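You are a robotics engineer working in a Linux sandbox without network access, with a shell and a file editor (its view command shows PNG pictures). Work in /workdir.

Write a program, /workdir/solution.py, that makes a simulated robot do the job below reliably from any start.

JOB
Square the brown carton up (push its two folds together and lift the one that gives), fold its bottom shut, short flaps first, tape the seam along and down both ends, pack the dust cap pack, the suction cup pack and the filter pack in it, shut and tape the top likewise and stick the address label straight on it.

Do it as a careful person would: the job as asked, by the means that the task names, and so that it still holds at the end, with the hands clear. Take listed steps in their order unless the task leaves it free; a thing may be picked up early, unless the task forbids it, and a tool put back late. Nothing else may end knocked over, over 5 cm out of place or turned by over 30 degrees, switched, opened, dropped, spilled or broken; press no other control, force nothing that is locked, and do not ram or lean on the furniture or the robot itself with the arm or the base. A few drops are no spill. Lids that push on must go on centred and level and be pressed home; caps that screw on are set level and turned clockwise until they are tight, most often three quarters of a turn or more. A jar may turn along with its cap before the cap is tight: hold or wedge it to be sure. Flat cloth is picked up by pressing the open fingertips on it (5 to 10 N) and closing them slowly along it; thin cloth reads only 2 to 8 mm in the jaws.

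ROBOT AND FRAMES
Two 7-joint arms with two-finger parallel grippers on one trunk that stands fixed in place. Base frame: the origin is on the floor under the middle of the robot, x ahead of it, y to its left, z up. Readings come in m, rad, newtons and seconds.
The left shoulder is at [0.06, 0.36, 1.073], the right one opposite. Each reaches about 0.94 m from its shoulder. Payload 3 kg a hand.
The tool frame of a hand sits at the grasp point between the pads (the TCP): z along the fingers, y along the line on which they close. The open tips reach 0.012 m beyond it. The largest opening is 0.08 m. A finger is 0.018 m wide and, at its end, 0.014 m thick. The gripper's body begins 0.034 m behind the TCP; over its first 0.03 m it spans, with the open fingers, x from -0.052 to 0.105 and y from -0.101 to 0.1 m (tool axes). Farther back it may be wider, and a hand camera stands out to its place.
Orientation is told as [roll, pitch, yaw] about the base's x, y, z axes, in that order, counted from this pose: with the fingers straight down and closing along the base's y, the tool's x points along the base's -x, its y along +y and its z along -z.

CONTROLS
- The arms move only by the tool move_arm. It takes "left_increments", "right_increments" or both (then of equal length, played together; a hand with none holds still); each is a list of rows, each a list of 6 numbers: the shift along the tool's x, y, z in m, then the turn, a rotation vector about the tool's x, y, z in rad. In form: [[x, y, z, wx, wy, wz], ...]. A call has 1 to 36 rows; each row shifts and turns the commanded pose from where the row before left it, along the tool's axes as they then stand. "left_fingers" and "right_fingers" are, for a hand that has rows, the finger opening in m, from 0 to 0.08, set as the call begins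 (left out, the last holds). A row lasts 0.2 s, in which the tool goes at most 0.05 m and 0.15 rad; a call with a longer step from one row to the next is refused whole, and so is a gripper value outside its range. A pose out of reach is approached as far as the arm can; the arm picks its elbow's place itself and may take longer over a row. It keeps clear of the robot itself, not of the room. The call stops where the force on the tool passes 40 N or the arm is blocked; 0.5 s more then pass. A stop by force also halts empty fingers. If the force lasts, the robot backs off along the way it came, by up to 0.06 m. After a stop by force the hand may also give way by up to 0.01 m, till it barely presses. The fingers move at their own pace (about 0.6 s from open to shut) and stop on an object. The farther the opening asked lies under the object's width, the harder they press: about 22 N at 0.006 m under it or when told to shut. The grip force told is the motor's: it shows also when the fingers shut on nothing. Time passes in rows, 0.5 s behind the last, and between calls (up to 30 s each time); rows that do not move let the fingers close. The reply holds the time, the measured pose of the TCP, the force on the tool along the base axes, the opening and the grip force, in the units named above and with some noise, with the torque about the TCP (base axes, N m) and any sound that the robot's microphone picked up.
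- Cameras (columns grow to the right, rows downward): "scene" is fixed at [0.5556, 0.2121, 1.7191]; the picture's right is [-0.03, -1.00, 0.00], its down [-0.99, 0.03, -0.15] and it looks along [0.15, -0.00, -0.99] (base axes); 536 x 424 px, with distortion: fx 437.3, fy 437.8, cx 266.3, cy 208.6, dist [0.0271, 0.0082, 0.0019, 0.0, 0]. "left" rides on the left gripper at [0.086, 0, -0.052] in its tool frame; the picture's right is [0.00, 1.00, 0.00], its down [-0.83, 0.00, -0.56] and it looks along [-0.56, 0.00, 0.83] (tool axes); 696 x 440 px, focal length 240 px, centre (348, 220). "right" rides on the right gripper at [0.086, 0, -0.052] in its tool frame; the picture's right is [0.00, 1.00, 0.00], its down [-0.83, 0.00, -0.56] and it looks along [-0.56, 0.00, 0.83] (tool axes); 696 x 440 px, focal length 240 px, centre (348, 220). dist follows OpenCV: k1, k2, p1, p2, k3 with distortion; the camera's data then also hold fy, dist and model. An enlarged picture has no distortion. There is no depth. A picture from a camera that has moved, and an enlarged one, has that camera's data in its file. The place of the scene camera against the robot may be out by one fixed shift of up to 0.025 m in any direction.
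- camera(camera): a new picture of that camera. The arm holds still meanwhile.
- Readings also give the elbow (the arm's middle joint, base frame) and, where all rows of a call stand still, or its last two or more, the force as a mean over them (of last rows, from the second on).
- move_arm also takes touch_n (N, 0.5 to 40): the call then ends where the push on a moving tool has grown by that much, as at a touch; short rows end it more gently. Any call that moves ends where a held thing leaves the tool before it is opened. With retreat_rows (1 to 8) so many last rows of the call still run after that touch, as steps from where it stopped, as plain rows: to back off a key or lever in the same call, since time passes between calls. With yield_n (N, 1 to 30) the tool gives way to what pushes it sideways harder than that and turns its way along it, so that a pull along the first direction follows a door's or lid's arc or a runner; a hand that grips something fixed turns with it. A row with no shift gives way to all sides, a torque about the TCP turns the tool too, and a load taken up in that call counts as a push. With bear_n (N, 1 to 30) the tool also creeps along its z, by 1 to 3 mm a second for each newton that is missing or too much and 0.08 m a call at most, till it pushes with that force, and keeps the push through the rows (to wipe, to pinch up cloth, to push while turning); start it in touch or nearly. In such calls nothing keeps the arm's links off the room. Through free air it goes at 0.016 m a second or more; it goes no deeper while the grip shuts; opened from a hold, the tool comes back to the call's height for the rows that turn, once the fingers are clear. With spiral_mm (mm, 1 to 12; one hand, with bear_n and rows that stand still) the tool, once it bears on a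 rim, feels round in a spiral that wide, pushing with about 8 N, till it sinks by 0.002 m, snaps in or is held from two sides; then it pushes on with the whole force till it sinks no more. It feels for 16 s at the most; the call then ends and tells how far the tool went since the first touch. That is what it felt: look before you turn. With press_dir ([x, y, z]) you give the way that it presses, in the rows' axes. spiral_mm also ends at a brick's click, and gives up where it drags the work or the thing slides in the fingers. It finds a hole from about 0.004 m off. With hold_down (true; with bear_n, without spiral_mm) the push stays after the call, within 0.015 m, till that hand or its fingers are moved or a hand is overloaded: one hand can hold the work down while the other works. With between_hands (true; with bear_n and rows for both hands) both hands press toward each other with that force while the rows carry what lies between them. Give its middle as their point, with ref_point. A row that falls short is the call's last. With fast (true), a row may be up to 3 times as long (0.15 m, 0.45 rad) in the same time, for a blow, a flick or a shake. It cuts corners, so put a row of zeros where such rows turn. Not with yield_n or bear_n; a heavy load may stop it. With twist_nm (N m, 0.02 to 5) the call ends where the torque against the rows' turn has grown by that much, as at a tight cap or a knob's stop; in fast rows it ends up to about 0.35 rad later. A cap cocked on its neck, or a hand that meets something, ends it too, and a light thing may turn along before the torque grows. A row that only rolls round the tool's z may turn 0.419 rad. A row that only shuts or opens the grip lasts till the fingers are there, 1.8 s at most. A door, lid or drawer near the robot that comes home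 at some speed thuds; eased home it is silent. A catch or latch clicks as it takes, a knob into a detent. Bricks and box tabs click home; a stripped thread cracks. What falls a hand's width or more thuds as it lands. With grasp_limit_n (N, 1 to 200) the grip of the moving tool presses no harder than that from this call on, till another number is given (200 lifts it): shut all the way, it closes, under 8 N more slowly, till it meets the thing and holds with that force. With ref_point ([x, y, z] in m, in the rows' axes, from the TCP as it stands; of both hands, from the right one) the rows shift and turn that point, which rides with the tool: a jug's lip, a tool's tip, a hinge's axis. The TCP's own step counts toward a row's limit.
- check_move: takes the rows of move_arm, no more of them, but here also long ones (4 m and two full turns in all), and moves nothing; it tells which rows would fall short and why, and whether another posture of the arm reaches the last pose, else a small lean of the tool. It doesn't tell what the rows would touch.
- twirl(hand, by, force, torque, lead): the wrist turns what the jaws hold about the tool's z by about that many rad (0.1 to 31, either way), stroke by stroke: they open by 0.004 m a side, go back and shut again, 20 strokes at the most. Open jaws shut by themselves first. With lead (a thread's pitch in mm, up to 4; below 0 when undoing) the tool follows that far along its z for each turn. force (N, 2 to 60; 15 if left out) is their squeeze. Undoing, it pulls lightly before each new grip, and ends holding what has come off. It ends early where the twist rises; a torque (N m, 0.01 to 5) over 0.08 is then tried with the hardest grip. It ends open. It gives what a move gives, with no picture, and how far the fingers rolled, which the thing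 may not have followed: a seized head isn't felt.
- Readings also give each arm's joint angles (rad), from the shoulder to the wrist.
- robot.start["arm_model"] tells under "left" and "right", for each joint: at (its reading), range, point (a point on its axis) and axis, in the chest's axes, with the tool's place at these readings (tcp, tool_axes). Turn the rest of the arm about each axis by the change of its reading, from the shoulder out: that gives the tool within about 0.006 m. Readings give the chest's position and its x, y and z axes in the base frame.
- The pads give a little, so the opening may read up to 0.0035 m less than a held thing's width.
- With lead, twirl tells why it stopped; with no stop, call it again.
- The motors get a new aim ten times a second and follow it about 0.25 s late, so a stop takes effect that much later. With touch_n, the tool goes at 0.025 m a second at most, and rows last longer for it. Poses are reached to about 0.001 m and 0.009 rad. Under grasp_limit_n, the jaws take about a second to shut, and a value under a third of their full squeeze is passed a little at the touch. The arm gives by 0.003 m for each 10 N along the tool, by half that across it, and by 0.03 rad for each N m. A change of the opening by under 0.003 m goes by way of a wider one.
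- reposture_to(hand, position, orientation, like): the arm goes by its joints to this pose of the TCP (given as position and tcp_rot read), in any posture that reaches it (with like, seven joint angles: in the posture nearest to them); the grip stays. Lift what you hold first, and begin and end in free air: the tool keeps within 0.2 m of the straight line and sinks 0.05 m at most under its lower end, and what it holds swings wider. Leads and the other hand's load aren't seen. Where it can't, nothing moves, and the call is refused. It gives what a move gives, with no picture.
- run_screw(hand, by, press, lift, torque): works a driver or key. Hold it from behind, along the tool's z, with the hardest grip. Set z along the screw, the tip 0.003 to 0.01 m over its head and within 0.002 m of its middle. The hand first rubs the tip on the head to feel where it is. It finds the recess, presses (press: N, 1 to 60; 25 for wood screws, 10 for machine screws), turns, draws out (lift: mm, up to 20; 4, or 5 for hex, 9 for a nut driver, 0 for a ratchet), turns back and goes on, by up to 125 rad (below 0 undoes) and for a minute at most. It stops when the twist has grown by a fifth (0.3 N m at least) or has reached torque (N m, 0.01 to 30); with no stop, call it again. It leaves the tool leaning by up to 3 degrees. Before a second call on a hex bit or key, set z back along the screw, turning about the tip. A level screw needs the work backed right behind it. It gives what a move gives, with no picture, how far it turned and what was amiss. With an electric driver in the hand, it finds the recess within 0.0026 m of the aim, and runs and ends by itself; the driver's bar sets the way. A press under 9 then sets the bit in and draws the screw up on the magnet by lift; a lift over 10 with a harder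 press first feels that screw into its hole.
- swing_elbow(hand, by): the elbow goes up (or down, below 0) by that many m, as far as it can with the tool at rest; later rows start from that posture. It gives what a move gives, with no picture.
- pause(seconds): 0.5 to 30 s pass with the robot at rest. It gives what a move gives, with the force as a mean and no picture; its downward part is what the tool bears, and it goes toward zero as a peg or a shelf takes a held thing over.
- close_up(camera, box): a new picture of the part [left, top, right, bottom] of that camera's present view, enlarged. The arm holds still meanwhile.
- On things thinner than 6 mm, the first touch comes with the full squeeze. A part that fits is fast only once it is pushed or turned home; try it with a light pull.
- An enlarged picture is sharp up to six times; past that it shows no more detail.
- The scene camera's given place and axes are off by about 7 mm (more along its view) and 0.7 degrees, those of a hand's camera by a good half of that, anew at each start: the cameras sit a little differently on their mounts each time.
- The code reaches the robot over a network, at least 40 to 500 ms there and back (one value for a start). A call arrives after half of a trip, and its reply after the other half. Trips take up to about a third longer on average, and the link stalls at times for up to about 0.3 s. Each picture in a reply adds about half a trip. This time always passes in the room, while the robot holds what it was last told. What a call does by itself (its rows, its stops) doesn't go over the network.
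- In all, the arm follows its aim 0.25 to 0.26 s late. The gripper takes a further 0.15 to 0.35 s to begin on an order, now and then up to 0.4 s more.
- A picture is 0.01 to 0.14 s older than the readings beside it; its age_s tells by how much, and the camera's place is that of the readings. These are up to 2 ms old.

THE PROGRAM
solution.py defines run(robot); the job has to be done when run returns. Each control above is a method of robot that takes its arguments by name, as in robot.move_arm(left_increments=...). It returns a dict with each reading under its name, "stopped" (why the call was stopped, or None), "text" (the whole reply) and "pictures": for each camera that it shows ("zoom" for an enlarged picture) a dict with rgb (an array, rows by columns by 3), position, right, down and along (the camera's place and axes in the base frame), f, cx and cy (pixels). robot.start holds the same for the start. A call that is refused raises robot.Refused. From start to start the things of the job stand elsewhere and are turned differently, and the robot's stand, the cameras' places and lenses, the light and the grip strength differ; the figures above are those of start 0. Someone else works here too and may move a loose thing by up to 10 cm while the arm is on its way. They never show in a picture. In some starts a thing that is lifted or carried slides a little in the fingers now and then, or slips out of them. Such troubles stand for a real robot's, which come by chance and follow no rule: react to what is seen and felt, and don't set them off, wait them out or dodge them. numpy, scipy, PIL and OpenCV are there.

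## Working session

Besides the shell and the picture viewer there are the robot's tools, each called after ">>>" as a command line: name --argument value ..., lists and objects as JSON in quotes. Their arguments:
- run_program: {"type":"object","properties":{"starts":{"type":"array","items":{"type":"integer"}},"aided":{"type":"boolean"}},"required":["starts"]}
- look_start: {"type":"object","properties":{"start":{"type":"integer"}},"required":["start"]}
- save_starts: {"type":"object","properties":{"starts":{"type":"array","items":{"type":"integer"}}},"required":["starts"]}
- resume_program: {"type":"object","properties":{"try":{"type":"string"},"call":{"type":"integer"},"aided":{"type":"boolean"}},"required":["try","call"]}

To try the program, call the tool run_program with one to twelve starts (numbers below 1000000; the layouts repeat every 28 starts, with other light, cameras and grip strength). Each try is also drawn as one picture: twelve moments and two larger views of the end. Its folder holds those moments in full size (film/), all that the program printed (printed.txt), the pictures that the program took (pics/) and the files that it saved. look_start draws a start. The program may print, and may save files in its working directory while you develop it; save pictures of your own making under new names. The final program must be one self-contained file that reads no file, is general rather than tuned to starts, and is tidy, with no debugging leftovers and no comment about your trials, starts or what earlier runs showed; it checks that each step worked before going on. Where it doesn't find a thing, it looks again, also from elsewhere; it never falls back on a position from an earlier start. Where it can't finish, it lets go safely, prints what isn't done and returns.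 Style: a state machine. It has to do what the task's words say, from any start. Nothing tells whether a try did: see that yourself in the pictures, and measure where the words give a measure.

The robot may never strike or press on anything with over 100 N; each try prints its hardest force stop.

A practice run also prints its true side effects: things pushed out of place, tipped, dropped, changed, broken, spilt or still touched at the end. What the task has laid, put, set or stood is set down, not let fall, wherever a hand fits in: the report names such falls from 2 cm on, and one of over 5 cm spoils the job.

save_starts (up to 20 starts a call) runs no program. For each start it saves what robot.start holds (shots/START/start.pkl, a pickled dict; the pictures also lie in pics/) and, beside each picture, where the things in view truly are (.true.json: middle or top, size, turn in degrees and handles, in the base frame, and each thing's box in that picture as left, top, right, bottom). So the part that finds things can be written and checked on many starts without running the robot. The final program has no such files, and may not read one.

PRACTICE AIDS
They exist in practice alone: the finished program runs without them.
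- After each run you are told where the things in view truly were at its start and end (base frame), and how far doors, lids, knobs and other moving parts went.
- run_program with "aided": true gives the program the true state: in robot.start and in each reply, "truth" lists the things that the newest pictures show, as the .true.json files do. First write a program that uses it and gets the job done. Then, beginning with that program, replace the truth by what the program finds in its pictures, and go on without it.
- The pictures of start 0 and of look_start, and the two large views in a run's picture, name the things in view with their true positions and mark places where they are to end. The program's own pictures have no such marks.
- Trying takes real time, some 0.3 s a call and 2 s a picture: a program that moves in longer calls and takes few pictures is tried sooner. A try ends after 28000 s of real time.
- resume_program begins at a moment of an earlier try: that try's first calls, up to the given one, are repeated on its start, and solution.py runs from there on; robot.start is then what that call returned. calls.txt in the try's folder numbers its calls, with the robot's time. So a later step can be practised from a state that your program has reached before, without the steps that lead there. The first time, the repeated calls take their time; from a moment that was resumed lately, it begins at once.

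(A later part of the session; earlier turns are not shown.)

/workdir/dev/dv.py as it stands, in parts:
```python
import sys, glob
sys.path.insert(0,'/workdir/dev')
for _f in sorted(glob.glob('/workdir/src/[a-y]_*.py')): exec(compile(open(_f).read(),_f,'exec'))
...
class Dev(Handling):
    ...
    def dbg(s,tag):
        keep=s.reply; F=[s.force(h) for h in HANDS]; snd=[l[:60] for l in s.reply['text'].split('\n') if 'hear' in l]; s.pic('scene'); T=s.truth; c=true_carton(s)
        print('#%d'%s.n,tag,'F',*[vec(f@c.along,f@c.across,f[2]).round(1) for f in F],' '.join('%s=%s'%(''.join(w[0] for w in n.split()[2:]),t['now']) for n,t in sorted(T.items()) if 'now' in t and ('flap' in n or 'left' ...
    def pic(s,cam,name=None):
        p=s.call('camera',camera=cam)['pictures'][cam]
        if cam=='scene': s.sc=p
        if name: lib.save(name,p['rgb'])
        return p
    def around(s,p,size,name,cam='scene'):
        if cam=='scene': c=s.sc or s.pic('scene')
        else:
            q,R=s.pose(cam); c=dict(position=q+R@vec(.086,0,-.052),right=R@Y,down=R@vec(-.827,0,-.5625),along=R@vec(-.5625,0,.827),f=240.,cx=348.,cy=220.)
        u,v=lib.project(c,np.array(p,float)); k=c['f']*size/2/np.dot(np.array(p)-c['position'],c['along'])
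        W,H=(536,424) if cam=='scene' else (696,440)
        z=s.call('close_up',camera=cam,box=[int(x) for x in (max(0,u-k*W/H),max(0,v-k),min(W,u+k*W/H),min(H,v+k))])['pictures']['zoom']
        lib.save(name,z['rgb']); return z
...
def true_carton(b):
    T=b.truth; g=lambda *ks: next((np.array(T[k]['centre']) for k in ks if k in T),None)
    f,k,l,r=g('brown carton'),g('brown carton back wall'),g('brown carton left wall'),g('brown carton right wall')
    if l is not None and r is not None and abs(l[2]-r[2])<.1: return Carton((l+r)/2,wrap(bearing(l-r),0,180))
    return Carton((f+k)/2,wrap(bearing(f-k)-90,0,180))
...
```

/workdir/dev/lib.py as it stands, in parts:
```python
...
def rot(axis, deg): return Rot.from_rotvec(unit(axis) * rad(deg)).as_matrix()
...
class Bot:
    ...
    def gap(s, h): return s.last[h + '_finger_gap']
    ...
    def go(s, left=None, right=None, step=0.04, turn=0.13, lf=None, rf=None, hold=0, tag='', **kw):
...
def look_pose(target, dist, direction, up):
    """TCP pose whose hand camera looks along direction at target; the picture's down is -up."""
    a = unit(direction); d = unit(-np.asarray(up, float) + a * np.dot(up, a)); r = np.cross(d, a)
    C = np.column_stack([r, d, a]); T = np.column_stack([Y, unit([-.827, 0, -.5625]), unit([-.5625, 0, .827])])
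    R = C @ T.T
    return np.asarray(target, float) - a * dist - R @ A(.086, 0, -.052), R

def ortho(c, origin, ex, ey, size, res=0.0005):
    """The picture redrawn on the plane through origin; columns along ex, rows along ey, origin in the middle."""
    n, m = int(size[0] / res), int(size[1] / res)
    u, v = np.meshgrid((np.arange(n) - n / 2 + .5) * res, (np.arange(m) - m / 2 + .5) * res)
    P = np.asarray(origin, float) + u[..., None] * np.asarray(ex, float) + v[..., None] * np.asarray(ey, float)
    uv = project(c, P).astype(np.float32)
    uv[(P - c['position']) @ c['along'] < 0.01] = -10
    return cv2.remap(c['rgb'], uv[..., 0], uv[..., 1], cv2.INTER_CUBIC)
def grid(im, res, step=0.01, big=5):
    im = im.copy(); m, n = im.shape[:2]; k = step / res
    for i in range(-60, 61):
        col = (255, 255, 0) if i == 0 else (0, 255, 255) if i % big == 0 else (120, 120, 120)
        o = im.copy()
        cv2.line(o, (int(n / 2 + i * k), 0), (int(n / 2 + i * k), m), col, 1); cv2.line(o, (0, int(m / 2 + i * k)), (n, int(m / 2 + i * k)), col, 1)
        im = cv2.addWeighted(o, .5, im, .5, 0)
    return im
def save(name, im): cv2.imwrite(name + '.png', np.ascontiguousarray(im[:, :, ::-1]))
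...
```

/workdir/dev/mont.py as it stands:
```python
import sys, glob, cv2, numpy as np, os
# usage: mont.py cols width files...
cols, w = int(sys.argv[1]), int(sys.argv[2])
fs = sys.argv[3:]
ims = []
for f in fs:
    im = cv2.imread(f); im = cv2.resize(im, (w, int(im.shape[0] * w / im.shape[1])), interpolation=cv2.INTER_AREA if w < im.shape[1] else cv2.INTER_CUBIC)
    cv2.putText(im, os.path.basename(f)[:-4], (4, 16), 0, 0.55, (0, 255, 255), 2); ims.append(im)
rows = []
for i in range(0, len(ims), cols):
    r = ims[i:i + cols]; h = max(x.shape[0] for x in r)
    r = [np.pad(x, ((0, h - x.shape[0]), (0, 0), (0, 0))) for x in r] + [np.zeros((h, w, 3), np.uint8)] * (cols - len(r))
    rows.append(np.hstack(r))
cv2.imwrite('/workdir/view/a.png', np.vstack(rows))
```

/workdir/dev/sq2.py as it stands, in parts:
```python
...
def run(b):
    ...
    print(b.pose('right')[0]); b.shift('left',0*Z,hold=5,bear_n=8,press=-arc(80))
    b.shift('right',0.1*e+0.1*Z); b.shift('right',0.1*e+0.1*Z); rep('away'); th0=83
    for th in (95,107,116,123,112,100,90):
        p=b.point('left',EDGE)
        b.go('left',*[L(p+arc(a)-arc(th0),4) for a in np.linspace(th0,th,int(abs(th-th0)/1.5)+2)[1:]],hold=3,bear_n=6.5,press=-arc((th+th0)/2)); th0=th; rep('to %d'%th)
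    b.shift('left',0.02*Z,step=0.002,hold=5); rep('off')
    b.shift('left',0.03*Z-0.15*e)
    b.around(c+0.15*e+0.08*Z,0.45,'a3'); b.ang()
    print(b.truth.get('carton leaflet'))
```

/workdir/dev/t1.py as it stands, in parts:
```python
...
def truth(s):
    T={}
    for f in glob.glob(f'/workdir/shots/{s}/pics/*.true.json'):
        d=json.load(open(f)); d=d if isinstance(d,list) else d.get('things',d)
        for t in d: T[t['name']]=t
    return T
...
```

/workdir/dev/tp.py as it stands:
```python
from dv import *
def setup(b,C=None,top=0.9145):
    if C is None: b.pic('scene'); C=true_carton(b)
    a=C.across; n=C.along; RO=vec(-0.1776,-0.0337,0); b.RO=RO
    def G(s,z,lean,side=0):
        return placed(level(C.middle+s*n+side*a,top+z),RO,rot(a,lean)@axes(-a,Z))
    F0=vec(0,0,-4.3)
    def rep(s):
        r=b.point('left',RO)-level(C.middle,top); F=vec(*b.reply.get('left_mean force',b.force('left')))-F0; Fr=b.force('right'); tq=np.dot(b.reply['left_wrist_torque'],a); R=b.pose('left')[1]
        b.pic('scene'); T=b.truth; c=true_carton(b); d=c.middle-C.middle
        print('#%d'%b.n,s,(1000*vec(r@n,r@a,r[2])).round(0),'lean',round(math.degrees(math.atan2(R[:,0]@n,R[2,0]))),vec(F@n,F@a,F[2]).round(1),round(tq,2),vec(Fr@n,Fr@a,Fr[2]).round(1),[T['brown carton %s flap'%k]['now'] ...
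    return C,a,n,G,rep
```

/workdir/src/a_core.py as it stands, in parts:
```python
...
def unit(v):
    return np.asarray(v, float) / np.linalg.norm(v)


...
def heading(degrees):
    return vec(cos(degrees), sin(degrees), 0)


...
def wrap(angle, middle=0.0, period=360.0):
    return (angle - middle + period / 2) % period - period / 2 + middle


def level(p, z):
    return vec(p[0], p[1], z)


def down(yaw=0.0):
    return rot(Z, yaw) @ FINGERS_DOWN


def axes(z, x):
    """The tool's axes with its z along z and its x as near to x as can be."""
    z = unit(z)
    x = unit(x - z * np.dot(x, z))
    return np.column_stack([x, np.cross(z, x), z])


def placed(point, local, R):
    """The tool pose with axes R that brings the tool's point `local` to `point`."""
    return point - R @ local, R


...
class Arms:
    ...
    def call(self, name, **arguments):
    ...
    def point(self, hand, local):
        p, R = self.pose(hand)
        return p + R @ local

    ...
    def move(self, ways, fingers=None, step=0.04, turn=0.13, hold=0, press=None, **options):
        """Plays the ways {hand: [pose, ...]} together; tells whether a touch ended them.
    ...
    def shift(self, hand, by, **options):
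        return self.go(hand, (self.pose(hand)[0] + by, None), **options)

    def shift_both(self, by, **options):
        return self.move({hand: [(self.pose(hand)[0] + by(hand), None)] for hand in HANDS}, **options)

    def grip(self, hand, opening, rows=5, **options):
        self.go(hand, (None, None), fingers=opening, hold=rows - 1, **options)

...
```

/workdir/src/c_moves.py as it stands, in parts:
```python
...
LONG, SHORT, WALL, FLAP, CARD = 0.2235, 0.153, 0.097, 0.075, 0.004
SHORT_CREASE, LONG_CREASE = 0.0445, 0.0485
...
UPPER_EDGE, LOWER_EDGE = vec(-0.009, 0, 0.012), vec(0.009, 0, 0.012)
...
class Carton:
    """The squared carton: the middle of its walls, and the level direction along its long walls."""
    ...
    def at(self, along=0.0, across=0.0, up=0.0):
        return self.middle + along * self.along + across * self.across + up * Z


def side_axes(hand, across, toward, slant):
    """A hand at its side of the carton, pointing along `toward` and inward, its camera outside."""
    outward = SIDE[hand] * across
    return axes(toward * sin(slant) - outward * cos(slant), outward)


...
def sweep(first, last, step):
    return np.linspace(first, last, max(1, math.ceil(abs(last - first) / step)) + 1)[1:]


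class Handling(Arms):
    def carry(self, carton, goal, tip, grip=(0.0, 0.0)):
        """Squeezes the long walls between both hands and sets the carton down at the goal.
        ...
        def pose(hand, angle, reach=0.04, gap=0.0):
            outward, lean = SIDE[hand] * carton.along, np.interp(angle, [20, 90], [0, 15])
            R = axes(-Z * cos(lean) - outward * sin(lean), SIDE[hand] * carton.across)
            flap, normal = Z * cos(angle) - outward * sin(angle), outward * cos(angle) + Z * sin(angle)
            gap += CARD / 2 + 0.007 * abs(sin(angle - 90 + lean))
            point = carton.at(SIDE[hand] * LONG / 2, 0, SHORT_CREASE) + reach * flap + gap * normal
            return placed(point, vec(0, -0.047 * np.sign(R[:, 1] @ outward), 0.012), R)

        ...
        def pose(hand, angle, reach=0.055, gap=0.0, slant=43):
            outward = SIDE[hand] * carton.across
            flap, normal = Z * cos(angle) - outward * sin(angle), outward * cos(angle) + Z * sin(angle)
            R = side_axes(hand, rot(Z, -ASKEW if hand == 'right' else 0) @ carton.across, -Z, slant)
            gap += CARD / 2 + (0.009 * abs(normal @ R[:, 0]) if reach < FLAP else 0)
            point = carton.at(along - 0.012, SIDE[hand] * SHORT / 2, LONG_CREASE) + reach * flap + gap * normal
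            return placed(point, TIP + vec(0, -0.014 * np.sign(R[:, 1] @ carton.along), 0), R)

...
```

```bash
cd /workdir; cat > solution.py <<'E'
import sys; sys.path.insert(0,'/workdir/dev')
from tp import *
@dev
def run(b):
    C,a,n,G,rep=setup(b); RO=b.RO; rep('at')
    for lean in (50,46,42,38,34,30,26,22):
        s=(b.point('left',RO)-C.middle)@n
        b.go('left',G(s,-0.066,lean),turn=0.02,hold=3,bear_n=4,press=-n); t=b.reply['text']; rep('lean')
        if 'snap' in t: break
    b.shift('left',0.03*n,step=0.005); rep('away')
    b.shift('left',0.12*Z,step=0.02); rep('up')
    b.go('left',G(0.1,0.08,0,0.25))
    b.shift('right',0.03*Z,step=0.005); b.shift('right',0.12*Z-0.05*a); rep('free')
    b.around(C.at(0,0,0.05),0.3,'a1')
    b.go('right',lib.look_pose(C.at(0.11,0,0.01),0.2,unit(-n*0.6+a*0.5-0.7*Z),Z)); b.pic('right','a2')
E
```

```text
(no output)
```

>>> resume_program --try "050_start10" --call 150 --aided true

```text
start 10: the program ran to its end; ended at 361 s after 21 calls; force stops 0; side effects: tape gun is still touched; picture: runs/051_start10/film.png
truly, at the start (base frame, m): dust cap pack middle [0.645, 0.002, 0.76], turned -34.0 degrees; brown carton inside top [0.602, 0.356, 0.818], turned -89.0 degrees; suction cup pack middle [0.82, -0.082, 0.758], turned 80.0 degrees; filter pack middle [0.662, -0.128, 0.756], turned 153.0 degrees; address label middle [0.866, 0.04, 0.815], turned -85.0 degrees; brown carton left bottom flap middle [0.561, 0.391, 0.748], turned to 0.0 degrees (shut 90.0, open 0.0); brown carton left wall middle [0.644, 0.392, 0.748], turned to 2.0 degrees (shut 90.0, open 0.0); brown carton front bottom flap middle [0.558, 0.356, 0.742], turned to 0.0 degrees (shut 90.0, open 0.0); brown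 carton left top flap middle [0.726, 0.393, 0.748], turned to 0.0 degrees (shut 90.0, open 0.0); brown carton front top flap middle [0.73, 0.358, 0.742], turned to 0.0 degrees (shut 90.0, open 0.0); brown carton back bottom flap middle [0.56, 0.206, 0.751], turned to 0.0 degrees (shut 90.0, open 0.0); brown carton back wall middle [0.646, 0.207, 0.751], turned to 178.0 degrees (shut 90.0, open 0.0); brown carton right bottom flap middle [0.564, 0.171, 0.744], turned to -0.0 degrees (shut 90.0, open 0.0); brown carton right wall middle [0.647, 0.172, 0.744], turned to 2.0 degrees (shut 90.0, open 0.0); brown carton back top flap middle [0.732, 0.208, 0.751], turned to 0.0 degrees (shut 90.0, open 0.0); brown carton right top flap middle [0.729, 0.173, 0.744], turned to -0.0 degrees (shut 90.0, open 0.0)
truly, at the end (base frame, m): brown carton middle [0.587, 0.23, 0.864], turned -147.0 degrees; dust cap pack middle [0.58, -0.169, 0.76], turned 90.0 degrees; brown carton inside top [0.628, 0.166, 0.906], turned -147.0 degrees; filter pack middle [0.662, -0.128, 0.756], turned 153.0 degrees; red tape gun middle [0.534, 0.399, 1.134], turned -27.0 degrees; brown carton back bottom flap middle [0.65, 0.134, 0.912], turned to 90.3 degrees (shut 90.0, open 0.0); brown carton left bottom flap middle [0.691, 0.206, 0.908], turned to 90.0 degrees (shut 90.0, open 0.0); brown carton back wall middle [0.671, 0.102, 0.864], turned to 89.7 degrees (shut 90.0, open 0.0); brown carton front bottom flap middle [0.607, 0.198, 0.912], turned to 90.2 degrees (shut 90.0, open 0.0); brown carton left wall middle [0.723, 0.227, 0.864], turned to 90.3 degrees (shut 90.0, open 0.0); brown carton right bottom flap middle [0.567, 0.126, 0.908], turned to 90.0 degrees (shut 90.0, open 0.0);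 brown carton right wall middle [0.535, 0.105, 0.864], turned to 90.3 degrees (shut 90.0, open 0.0); brown carton back top flap middle [0.671, 0.103, 0.778], turned to 1.1 degrees (shut 90.0, open 0.0); brown carton left top flap middle [0.723, 0.227, 0.782], turned to 0.0 degrees (shut 90.0, open 0.0); label feeder middle [0.892, 0.042, 0.777], turned -85.0 degrees; brown carton right top flap middle [0.536, 0.106, 0.782], turned to 0.9 degrees (shut 90.0, open 0.0)
truly, parts that move: brown carton left bottom flap turns from 90 (shut) to 0 (open) degrees: 0 at the start, 0 to 90 on the way, 90 at the end; brown carton left wall turns from 90 (shut) to 0 (open) degrees: 2 at the start, 2 to 90.3 on the way, 90.3 at the end; brown carton front bottom flap turns from 90 (shut) to 0 (open) degrees: 0 at the start, 0 to 90.3 on the way, 90.2 at the end; brown carton left top flap turns from 90 (shut) to 0 (open) degrees: 0 at the start, 0 to 0 on the way, 0 at the end; brown carton front top flap turns from 90 (shut) to 0 (open) degrees: 0 at the start, 0 to 0 on the way, 0 at the end; brown carton back bottom flap turns from 90 (shut) to 0 (open) degrees: 0 at the start, 0 to 90.3 on the way, 90.3 at the end; brown carton back wall turns from 90 (shut) to 0 (open) degrees: 178 at the start, 89.7 to 178 on the way, 89.7 at the end; brown carton right bottom flap turns from 90 (shut) to 0 (open) degrees: -0 at the start, -0 to 90 on the way, 90 at the end
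#2 at [125.   1. -66.] lean 54 [ 5.5 -0.1  0. ] -0.86 [-1.9  0.  12.9] [90.3, 90.3] [0. 0.] 0.0
#4 lean [125.  -1. -64.] lean 51 [ 2.4 -0.  -0. ] -0.63 [-1.5 -1.  13. ] [90.3, 90.3] [-1. -1.] 0.0
#6 lean [125.   0. -66.] lean 46 [1.6 0.1 0.2] -0.64 [-2.4 -0.6 13.2] [90.3, 90.2] [-1. -1.] 0.0
#8 lean [125.   0. -66.] lean 42 [1.5 0.1 0. ] -0.58 [-1.   0.2 12.5] [90.3, 90.2] [-1. -1.] 0.0
   #9 heard: snap
#10 lean [129.   0. -66.] lean 38 [ 3.2 -0.1  1.4] -0.42 [-1.5 -1.  15.9] [90.3, 90.2] [-1. -1.] 0.0
#12 away [156.  -0. -66.] lean 38 [ 0.2 -0.5  1. ] -0.22 [-1.  -0.3 12.6] [90.3, 90.2] [-1. -1.] 0.0
#14 up [158.  -1.  55.] lean 38 [0.4 0.2 0.1] -0.26 [-1.6 -1.4 13.2] [90.3, 90.2] [-1. -1.] 0.0
#18 free [ 97. 247.  78.] lean 0 [-0.5 -0.   0.6] -0.08 [ 1.2  0.2 -0.5] [90.3, 90.2] [-1. -1.] 0.0
#20 right hand (row 3: the arm is stretched; short by 0.007 m and 0.087 rad)
TROUBLE a pose was out of reach ['right hand out of reach, approached as far as the arm can: row 3 (row 3: the arm is stretched; short by 0.007 m and 0.087 rad)']
#20 at L[0.5478 0.4085 1.1706] F[ 0.4 -1.5 -4.3] T[0.05, -0.03, -0.01] g0.0218 R[0.7426 0.1047 1.054 ] F[0.8 0.5 0.8] T[-0.02, 0.0, 0.0] g0.05
#20  bbf=90.3 btf=1.1 fbf=90.2 lbf=90.0 lw=90.3 rbf=90.0 rtf=0.9 b[0.587, 0.23, 0.864] b[0.671, 0.102, 0.864] l[0.723, 0.227, 0.864] r[0.535, 0.105, 0.864] -147.0 90
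calls 21
```

```bash
cd /workdir; python3 dev/mont.py 3 520 runs/051_start10/a1.png runs/050_start10/a[12].png; ls runs/051_start10/film
```

```text
00_306s.png
01_323s.png
02_337s.png
03_338s.png
04_340s.png
05_343s.png
06_345s.png
07_348s.png
08_350s.png
09_358s.png
10_361s.png
11_361s.png
```

View /workdir/view/a.png

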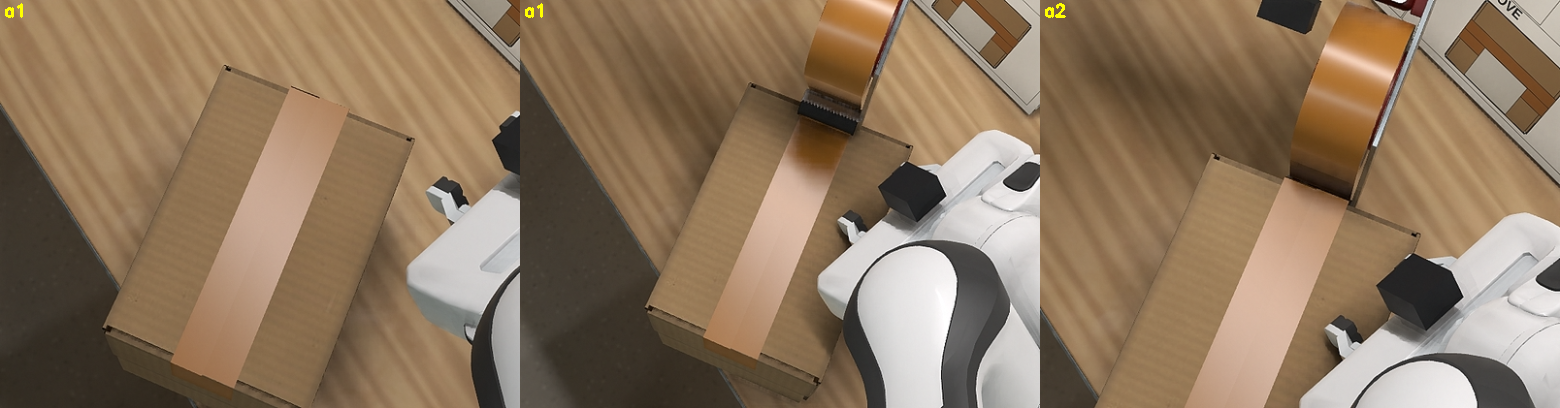

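```bash
cd /workdir; cat > solution.py <<'E'
import sys; sys.path.insert(0,'/workdir/dev')
from tp import *
@dev
def run(b):
    C,a,n,G,rep=setup(b); RO=b.RO
    b.shift('right',-0.1*a-0.1*X)
    u=heading(-2); gp=vec(0.723,0.649,0)-0.036*u-0.019*np.cross(Z,u)
    b.go('left',(vec(0.55,0.55,1.05),down(-2)),(level(gp,0.9),None),(level(gp,0.79),None),turn=0.1)
    b.go('left',(level(gp,0.76),None),step=0.002,touch_n=3); b.rep('set',['left'],True)
    b.grip('left',0.05,4); b.shift('left',0.2*Z); b.pic('scene'); print(b.truth['red tape gun'])
    b.go('left',(C.at(0.2,0.1,0.15),down(C.yaw-180)),(C.at(0.15,0,0.08),None),fingers=0.08); b.around(C.at(0.114,0,0.0),0.2,'a1','left')
    b.go('left',(C.at(0.1,0.1,0.2),None),(C.at(-0.1,0.1,0.2),down(C.yaw)),(C.at(-0.17,0,0.08),None)); b.around(C.at(-0.114,0,0.0),0.2,'a2','left')
    b.go('left',(C.at(0,0.2,0.2),None))
    A=Carton(vec(0.645,0.165,ON_FLAPS),0); b.carry(C,A,0); b.dbg('yawed')
    B=Carton(vec(0.645,0.165,ON_END),0); b.carry(A,B,90); b.dbg('tipped')
    D=Carton(vec(0.645,0.165,ON_BOTTOM),0); b.carry(B,D,90,(-0.018,0)); b.dbg('upright')
    E=Carton(vec(0.63,0.165,ON_BOTTOM),32); b.carry(D,E,0,(0,0.02)); b.dbg('yawed')
    b.around(E.at(),0.4,'a3')
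E
```

```text
(no output)
```

>>> resume_program --try "051_start10" --call 168 --aided true

```text
start 10: the program ran to its end; ended at 489 s after 54 calls; force stops 0; side effects: none; picture: runs/052_start10/film.png
truly, at the start (base frame, m): dust cap pack middle [0.645, 0.002, 0.76], turned -34.0 degrees; brown carton inside top [0.602, 0.356, 0.818], turned -89.0 degrees; suction cup pack middle [0.82, -0.082, 0.758], turned 80.0 degrees; filter pack middle [0.662, -0.128, 0.756], turned 153.0 degrees; address label middle [0.866, 0.04, 0.815], turned -85.0 degrees; brown carton left bottom flap middle [0.561, 0.391, 0.748], turned to 0.0 degrees (shut 90.0, open 0.0); brown carton left wall middle [0.644, 0.392, 0.748], turned to 2.0 degrees (shut 90.0, open 0.0); brown carton front bottom flap middle [0.558, 0.356, 0.742], turned to 0.0 degrees (shut 90.0, open 0.0); brown carton left top flap middle [0.726, 0.393, 0.748], turned to 0.0 degrees (shut 90.0, open 0.0); brown carton front top flap middle [0.73, 0.358, 0.742], turned to 0.0 degrees (shut 90.0, open 0.0); brown carton back bottom flap middle [0.56, 0.206, 0.751], turned to 0.0 degrees (shut 90.0, open 0.0); brown carton back wall middle [0.646, 0.207, 0.751], turned to 178.0 degrees (shut 90.0, open 0.0); brown carton right bottom flap middle [0.564, 0.171, 0.744], turned to -0.0 degrees (shut 90.0, open 0.0); brown carton right wall middle [0.647, 0.172, 0.744], turned to 2.0 degrees (shut 90.0, open 0.0); brown carton back top flap middle [0.732, 0.208, 0.751], turned to 0.0 degrees (shut 90.0, open 0.0); brown carton right top flap middle [0.729, 0.173, 0.744], turned to -0.0 degrees (shut 90.0, open 0.0)
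truly, at the end (base frame, m): brown carton middle [0.589, 0.232, 0.79], turned 32.0 degrees; brown carton inside top [0.63, 0.167, 0.748], turned 32.0 degrees; address label middle [0.866, 0.04, 0.815], turned -85.0 degrees; brown carton back wall middle [0.671, 0.102, 0.79], turned to 89.7 degrees (shut 90.0, open 0.0); brown carton front top flap middle [0.589, 0.232, 0.876], turned to 0.6 degrees (shut 90.0, open 0.0); brown carton back top flap middle [0.67, 0.102, 0.876], turned to 0.5 degrees (shut 90.0, open 0.0); brown carton back bottom flap middle [0.65, 0.134, 0.742], turned to 89.9 degrees (shut 90.0, open 0.0); brown carton front bottom flap middle [0.609, 0.199, 0.742], turned to 90.0 degrees (shut 90.0, open 0.0); brown carton left bottom flap middle [0.568, 0.127, 0.746], turned to 89.7 degrees (shut 90.0, open 0.0); brown carton left top flap middle [0.536, 0.107, 0.872], turned to 0.4 degrees (shut 90.0, open 0.0); brown carton right bottom flap middle [0.692, 0.206, 0.746], turned to 89.7 degrees (shut 90.0, open 0.0); brown carton left wall middle [0.535, 0.107, 0.79], turned to 90.3 degrees (shut 90.0, open 0.0); label feeder middle [0.892, 0.042, 0.777], turned -85.0 degrees; brown carton right wall middle [0.724, 0.227, 0.79], turned to 90.3 degrees (shut 90.0, open 0.0); brown carton right top flap middle [0.724, 0.227, 0.872], turned to 0.9 degrees (shut 90.0, open 0.0); red tape gun middle [0.724, 0.648, 0.769], turned -2.0 degrees
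truly, parts that move: brown carton left bottom flap turns from 90 (shut) to 0 (open) degrees: 0 at the start, 0 to 90 on the way, 89.7 at the end; brown carton left wall turns from 90 (shut) to 0 (open) degrees: 2 at the start, 2 to 90.3 on the way, 90.3 at the end; brown carton front bottom flap turns from 90 (shut) to 0 (open) degrees: 0 at the start, 0 to 90.3 on the way, 90 at the end; brown carton left top flap turns from 90 (shut) to 0 (open) degrees: 0 at the start, 0 to 0.4 on the way, 0.4 at the end; brown carton front top flap turns from 90 (shut) to 0 (open) degrees: 0 at the start, 0 to 1.6 on the way, 0.6 at the end; brown carton back bottom flap turns from 90 (shut) to 0 (open) degrees: 0 at the start, 0 to 90.3 on the way, 89.9 at the end; brown carton back wall turns from 90 (shut) to 0 (open) degrees: 178 at the start, 89.7 to 178 on the way, 89.7 at the end; brown carton right bottom flap turns from 90 (shut) to 0 (open) degrees: -0 at the start, -0 to 90 on the way, 89.7 at the end
#5 set L[0.687  0.6318 0.7696] F[ 0.1  0.5 -3.5] T[-0.11, 0.09, 0.0] g0.0219
{'name': 'red tape gun', 'centre': [0.724, 0.648, 0.769], 'size': [0.307, 0.125, 0.058], 'yaw': -2.0, 'tilt': 0, 'foot_top_z': [0.74, 0.798], 'handles': [[0.63, 0.634, 0.769]]}
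#23 yawed F [0.2 0.3 0.6] [-0.8 -0.9 -0.4] bbf=90.2 btf=0.8 fbf=90.2 ftf=0.6 lbf=89.9 ltf=0.0 lw=90.3 rbf=89.9 rtf=0.9 [0.646 0.162 0.864] 0.3
#33 tipped F [-0.1  0.  -0.8] [0.6 0.2 0.1] bbf=90.1 btf=0.6 fbf=90.1 ftf=0.6 lbf=89.8 ltf=0.4 lw=90.3 rbf=89.8 rtf=0.9 [0.645 0.165 0.854] 0.0
#43 upright F [-0.  -0.9  0.5] [ 0.5 -0.8 -0.3] bbf=90.0 btf=0.5 fbf=90.0 ftf=0.6 lbf=89.7 ltf=0.4 lw=90.3 rbf=89.7 rtf=0.9 [0.645 0.166 0.79 ] 0.3
#53 yawed F [-0.4 -0.6 -0.3] [-0.1  1.1 -0.7] bbf=89.9 btf=0.5 fbf=90.0 ftf=0.6 lbf=89.7 ltf=0.4 lw=90.3 rbf=89.7 rtf=0.9 [0.63  0.167 0.79 ] 32.4
calls 54
```

```bash
cd /workdir; python3 dev/mont.py 3 520 runs/052_start10/a[123].png
```

```text
(no output)
```

View /workdir/view/a.png

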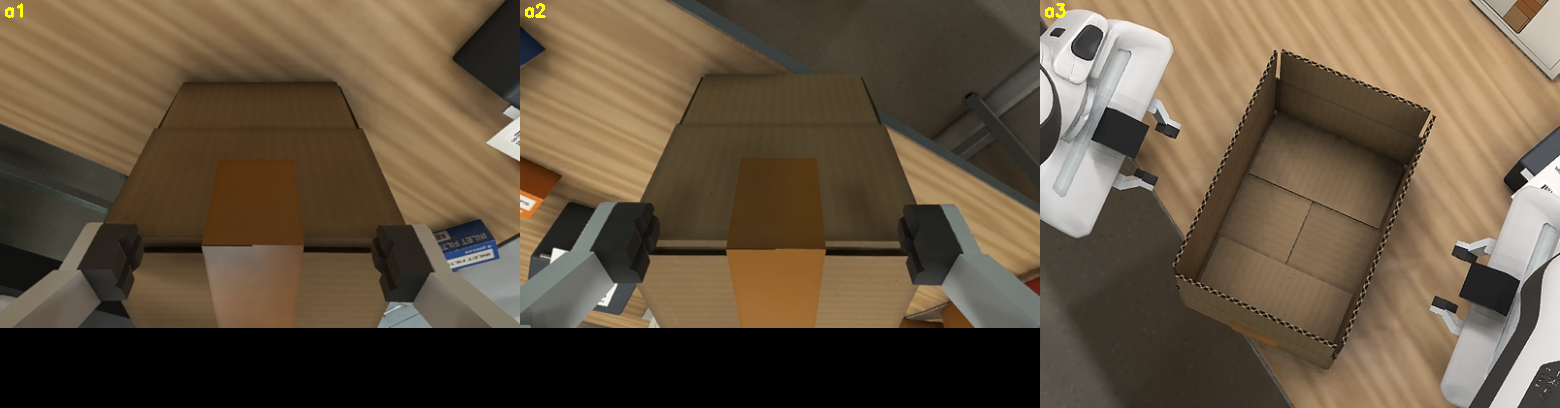

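```bash
cd /workdir; cat >> src/c_moves.py <<'E'

    def open_left_flap(self, carton):
        """Bends the left long flap outward to make room for a hand; the right hand steadies the carton."""
        def hook(angle, reach=0.055, gap=0.0):
            flap, normal = Z * cos(angle) + carton.across * sin(angle), Z * sin(angle) - carton.across * cos(angle)
            point = carton.at(-0.02, SHORT / 2, LONG_CREASE) + reach * flap + (CARD / 2 + gap) * normal
            return placed(point, LOWER_EDGE, side_axes('left', carton.across, -Z, 70))

        def pinch(up):
            return carton.at(-0.03, -SHORT / 2, LONG_CREASE + FLAP + up), down(carton.yaw)

        self.move({'left': [hook(0, 0.13, 0.018), hook(0, 0.055, 0.018)], 'right': [pinch(0.05), pinch(-0.012)]}, fingers=0.03)
        self.grip('right', 0.0)
        self.shift('right', 0 * Z, hold=5, bear_n=6, press=-Z, hold_down=True)
        self.go('left', *[hook(a) for a in sweep(-10, 85, 5)])
        self.call('pause', seconds=5)
        self.go('left', *[hook(a) for a in sweep(85, 35, 10)], hook(35, 0.1, 0.04))
        self.grip('right', 0.03, 3)
        self.shift_both(lambda h: 0.08 * Z + (h == 'left') * 0.12 * carton.across)
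E
cat > solution.py <<'E'
import sys; sys.path.insert(0,'/workdir/dev')
from tp import *
@dev
def run(b):
    b.pic('scene'); C=true_carton(b)
    b.shift_both(lambda h: 0.13*Z)
    b.open_left_flap(C); b.dbg('opened')
    b.go('left',(vec(0.5,0.55,1.05),down(0)))
    P=vec(0.55,0.1,1.1)
    for i,R in enumerate((axes(Y,-X),axes(Y,-Z))):
        b.go('right',(P,R),fingers=0.05); p,R=b.pose('right')
        z=b.around(p-0.1*R[:,2],0.36,'z%d'%i)
        lib.save('a%d'%i,lib.grid(lib.ortho(z,p-0.1*R[:,2],R[:,i],R[:,2],(0.3,0.3),0.0004),0.0004))
E
```

```text
(no output)
```

>>> resume_program --try "052_start10" --call 221 --aided true

```text
start 10: the program ran to its end; ended at 526 s after 16 calls; force stops 0; side effects: none; picture: runs/053_start10/film.png
truly, at the start (base frame, m): dust cap pack middle [0.645, 0.002, 0.76], turned -34.0 degrees; brown carton inside top [0.602, 0.356, 0.818], turned -89.0 degrees; suction cup pack middle [0.82, -0.082, 0.758], turned 80.0 degrees; filter pack middle [0.662, -0.128, 0.756], turned 153.0 degrees; address label middle [0.866, 0.04, 0.815], turned -85.0 degrees; brown carton left bottom flap middle [0.561, 0.391, 0.748], turned to 0.0 degrees (shut 90.0, open 0.0); brown carton left wall middle [0.644, 0.392, 0.748], turned to 2.0 degrees (shut 90.0, open 0.0); brown carton front bottom flap middle [0.558, 0.356, 0.742], turned to 0.0 degrees (shut 90.0, open 0.0); brown carton left top flap middle [0.726, 0.393, 0.748], turned to 0.0 degrees (shut 90.0, open 0.0); brown carton front top flap middle [0.73, 0.358, 0.742], turned to 0.0 degrees (shut 90.0, open 0.0); brown carton back bottom flap middle [0.56, 0.206, 0.751], turned to 0.0 degrees (shut 90.0, open 0.0); brown carton back wall middle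 [0.646, 0.207, 0.751], turned to 178.0 degrees (shut 90.0, open 0.0); brown carton right bottom flap middle [0.564, 0.171, 0.744], turned to -0.0 degrees (shut 90.0, open 0.0); brown carton right wall middle [0.647, 0.172, 0.744], turned to 2.0 degrees (shut 90.0, open 0.0); brown carton back top flap middle [0.732, 0.208, 0.751], turned to 0.0 degrees (shut 90.0, open 0.0); brown carton right top flap middle [0.729, 0.173, 0.744], turned to -0.0 degrees (shut 90.0, open 0.0)
truly, at the end (base frame, m): brown carton middle [0.583, 0.232, 0.79], turned 33.0 degrees; dust cap pack middle [0.58, -0.169, 0.76], turned 90.0 degrees; brown carton inside top [0.624, 0.168, 0.748], turned 33.0 degrees; suction cup pack middle [0.82, -0.082, 0.758], turned 80.0 degrees; filter pack middle [0.662, -0.128, 0.756], turned 153.0 degrees; address label middle [0.866, 0.04, 0.815], turned -85.0 degrees; brown carton left top flap middle [0.531, 0.107, 0.872], turned to 1.1 degrees (shut 90.0, open 0.0); brown carton back top flap middle [0.665, 0.103, 0.876], turned to 0.4 degrees (shut 90.0, open 0.0); brown carton front top flap middle [0.567, 0.256, 0.864], turned to -47.9 degrees (shut 90.0, open 0.0); brown carton left wall middle [0.53, 0.106, 0.79], turned to 90.2 degrees (shut 90.0, open 0.0); brown carton right top flap middle [0.717, 0.228, 0.872], turned to 0.9 degrees (shut 90.0, open 0.0); brown carton back wall middle [0.666, 0.103, 0.79], turned to 89.8 degrees (shut 90.0, open 0.0); brown carton left bottom flap middle [0.562, 0.127, 0.745], turned to 89.7 degrees (shut 90.0, open 0.0); brown carton back bottom flap middle [0.645, 0.135, 0.742], turned to 90.0 degrees (shut 90.0, open 0.0); brown carton right wall middle [0.718, 0.228, 0.79], turned to 90.2 degrees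 (shut 90.0, open 0.0); brown carton front bottom flap middle [0.603, 0.2, 0.742], turned to 90.0 degrees (shut 90.0, open 0.0)
truly, parts that move: brown carton left bottom flap turns from 90 (shut) to 0 (open) degrees: 0 at the start, 0 to 90 on the way, 89.7 at the end; brown carton left wall turns from 90 (shut) to 0 (open) degrees: 2 at the start, 2 to 90.3 on the way, 90.2 at the end; brown carton front bottom flap turns from 90 (shut) to 0 (open) degrees: 0 at the start, 0 to 90.2 on the way, 90 at the end; brown carton left top flap turns from 90 (shut) to 0 (open) degrees: 0 at the start, 0 to 1.2 on the way, 1.1 at the end; brown carton front top flap turns from 90 (shut) to 0 (open) degrees: 0 at the start, -84.2 to 0.7 on the way, -47.9 at the end; brown carton back bottom flap turns from 90 (shut) to 0 (open) degrees: 0 at the start, 0 to 90.3 on the way, 90 at the end; brown carton back wall turns from 90 (shut) to 0 (open) degrees: 178 at the start, 89.7 to 178 on the way, 89.8 at the end; brown carton right bottom flap turns from 90 (shut) to 0 (open) degrees: -0 at the start, -0 to 90 on the way, 89.7 at the end
#11 opened F [0.1 0.4 0.5] [-0.2  0.   0.6] bbf=90.0 btf=0.4 fbf=90.0 ftf=-47.9 lbf=89.7 ltf=1.1 lw=90.2 rbf=89.7 rtf=0.9 [0.624 0.167 0.79 ] 33.0
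calls 16
```

```bash
cd /workdir; python3 dev/mont.py 2 750 runs/053_start10/a[01].png
```

```text
(no output)
```

View /workdir/view/a.png

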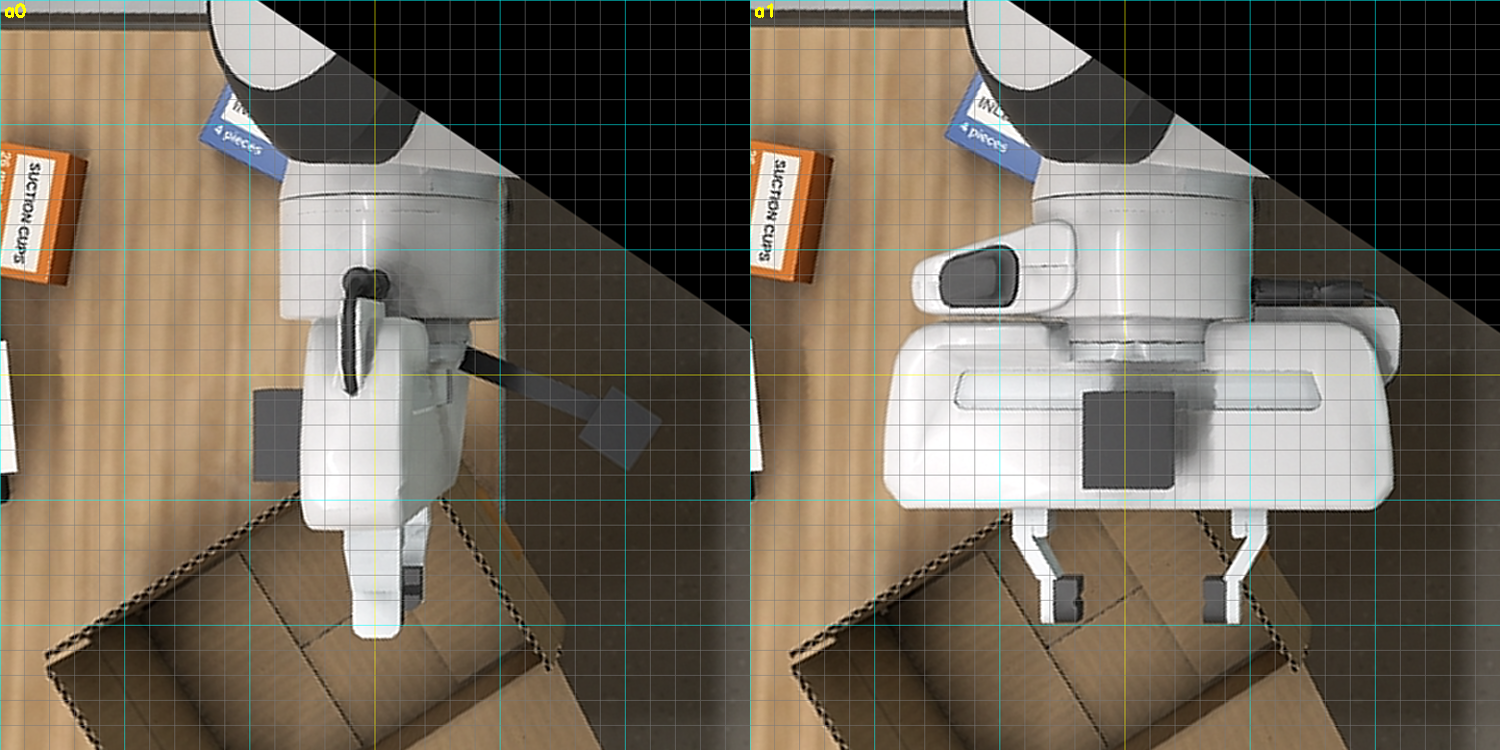

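```bash
cd /workdir; cat dev/t1.py; cat > dev/lay.py <<'E'
import sys; sys.path.insert(0,'/workdir/dev')
from t1 import *
import cv2, numpy as np, math
S=520
def px(p): return (int((0.8-p[1])*S*0.42+2),int((1.1-p[0])*S*0.42+2))
tiles=[]
for s in range(28):
    T=truth(s); im=np.full((150,240,3),255,np.uint8)
    def box(c,yaw,l,w,col,th=1):
        u=np.array([math.cos(math.radians(yaw)),math.sin(math.radians(yaw))]); v=np.array([-u[1],u[0]]); c=np.array(c[:2])
        cv2.polylines(im,[np.array([px(c+a*l/2*u+b*w/2*v) for a,b in((1,1),(1,-1),(-1,-1),(-1,1))])],True,col,th,cv2.LINE_AA)
    for x in np.arange(0.5,1.11,0.1): cv2.line(im,px((x,0.8)),px((x,-0.3)),(230,230,230),1)
    for y in np.arange(-0.2,0.81,0.1): cv2.line(im,px((0.45,y)),px((1.1,y)),(230,230,230) if abs(y)>.01 else (180,180,180),1)
    for n,col in (('dust cap pack',(0,0,255)),('suction cup pack',(0,140,255)),('filter pack',(255,0,0)),('label feeder',(0,0,0)),('address label',(120,120,120)),('red tape gun',(200,0,200)),('carton leaflet',(0,160,0))):
        if n in T: t=T[n]; box(t['centre'],t['yaw'],t['size'][0],t['size'][1],col,2 if 'pack' in n else 1)
    t=T['brown carton inside']; e=np.array([math.cos(math.radians(t['yaw'])),math.sin(math.radians(t['yaw']))]); n=np.array([-e[1],e[0]])
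    box(np.array(t['top'][:2])+0.042*n+0.075*e,t['yaw'],0.37,0.246,(30,80,140),2)
    cv2.putText(im,str(s),(3,14),0,0.5,(0,0,0),1); cv2.rectangle(im,(0,0),(239,149),(0,0,0),1); tiles.append(im)
cv2.imwrite('/workdir/view/a.png',np.vstack([np.hstack((tiles+[tiles[0]*0]*2)[i:i+6]) for i in range(0,30,6)]))
E
python3 dev/lay.py
cat >> src/c_moves.py <<'E'

    def lower_into(self, hand, carton, along, roll, height):
        """Sets the held pack down in the carton, with the hand rolled toward the far end and its camera over the open flap."""
        R = rot(carton.across, -roll) @ rot(carton.along, 10) @ axes(-Z, carton.across)
        end = level(carton.at(along, 0.001 + 0.004 * roll / 35), height)
        self.go(hand, (level(self.pose(hand)[0], 1.02), None), (level(end, 1.02), R))
        self.go(hand, (level(end, 0.97), R))
        self.go(hand, (end + 0.02 * Z, R), step=0.008)
        self.dbg('in')
        self.go(hand, (end, R), step=0.002, touch_n=3)
        self.rep('down', [hand])
        self.grip(hand, self.gap(hand) + 0.012, 4)
        self.go(hand, (level(end, 0.99), R), step=0.015)
E
cat > solution.py <<'E'
import sys; sys.path.insert(0,'/workdir/dev')
from tp import *
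def pick(b,name,off=0.0):
    t=b.truth[name]; c=np.array(t['centre']); y=wrap(t['yaw'],20,180); z=0.74+t['size'][2]-0.002; c=c-off*heading(y)
    b.go('right',(level(c,.9),down(y)),(level(c,z+0.04),None),fingers=0.08); b.go('right',(level(c,z),None),step=0.02); b.grip('right',0.0); b.shift('right',0.03*Z)
@dev
def run(b):
    b.pic('scene'); C=true_carton(b)
    for i,(name,off,al,roll,h) in enumerate((('filter pack',0.015,0.04,35,0.803),('dust cap pack',0,-0.003,0,0.795),('suction cup pack',0,-0.003,0,0.818))):
        pick(b,name,off); b.lower_into('right',C,al,roll,h); b.go('right',(vec(0.55,-0.1,1.02),down(0))); b.around(C.at(),0.3,'a%d'%i); b.dbg('out')
        t=b.truth[name]; d=np.array(t['centre'])-C.middle; print(vec(d@C.along,d@C.across,t['centre'][2]),t['yaw']-C.yaw,t['tilt'])
E
```

```text
import sys; sys.path.insert(0,'/workdir/dev')
from lib import *
import json,glob,pickle
def truth(s):
    T={}
    for f in glob.glob(f'/workdir/shots/{s}/pics/*.true.json'):
        d=json.load(open(f)); d=d if isinstance(d,list) else d.get('things',d)
        for t in d: T[t['name']]=t
    return T
if __name__=='__main__':
  for s in range(8):
    a,b=truth(s),truth(s+28)
    print(s,[(k[:6],(np.array(b[k].get('centre',b[k].get('top')))-a[k].get('centre',a[k].get('top'))).round(3).tolist(),b[k]['yaw']-a[k]['yaw']) for k in ('address label','brown carton inside','filter pack') if k in a and k in b])
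  ims=[]
  for s in range(36):
    c=pickle.load(open(f'/workdir/shots/{s}/start.pkl','rb'))['pictures']['scene']; c={k:np.array(v) if isinstance(v,list) else v for k,v in c.items()}
    im=ortho(c,[0.55,0.3,0.74],-Y,-X,(1.2,0.16),0.002); im[40,::4]=(0,255,255); ims.append(im)
  save('/workdir/view/a',np.vstack([np.hstack(ims[i:i+3]) for i in range(0,36,3)]))
```

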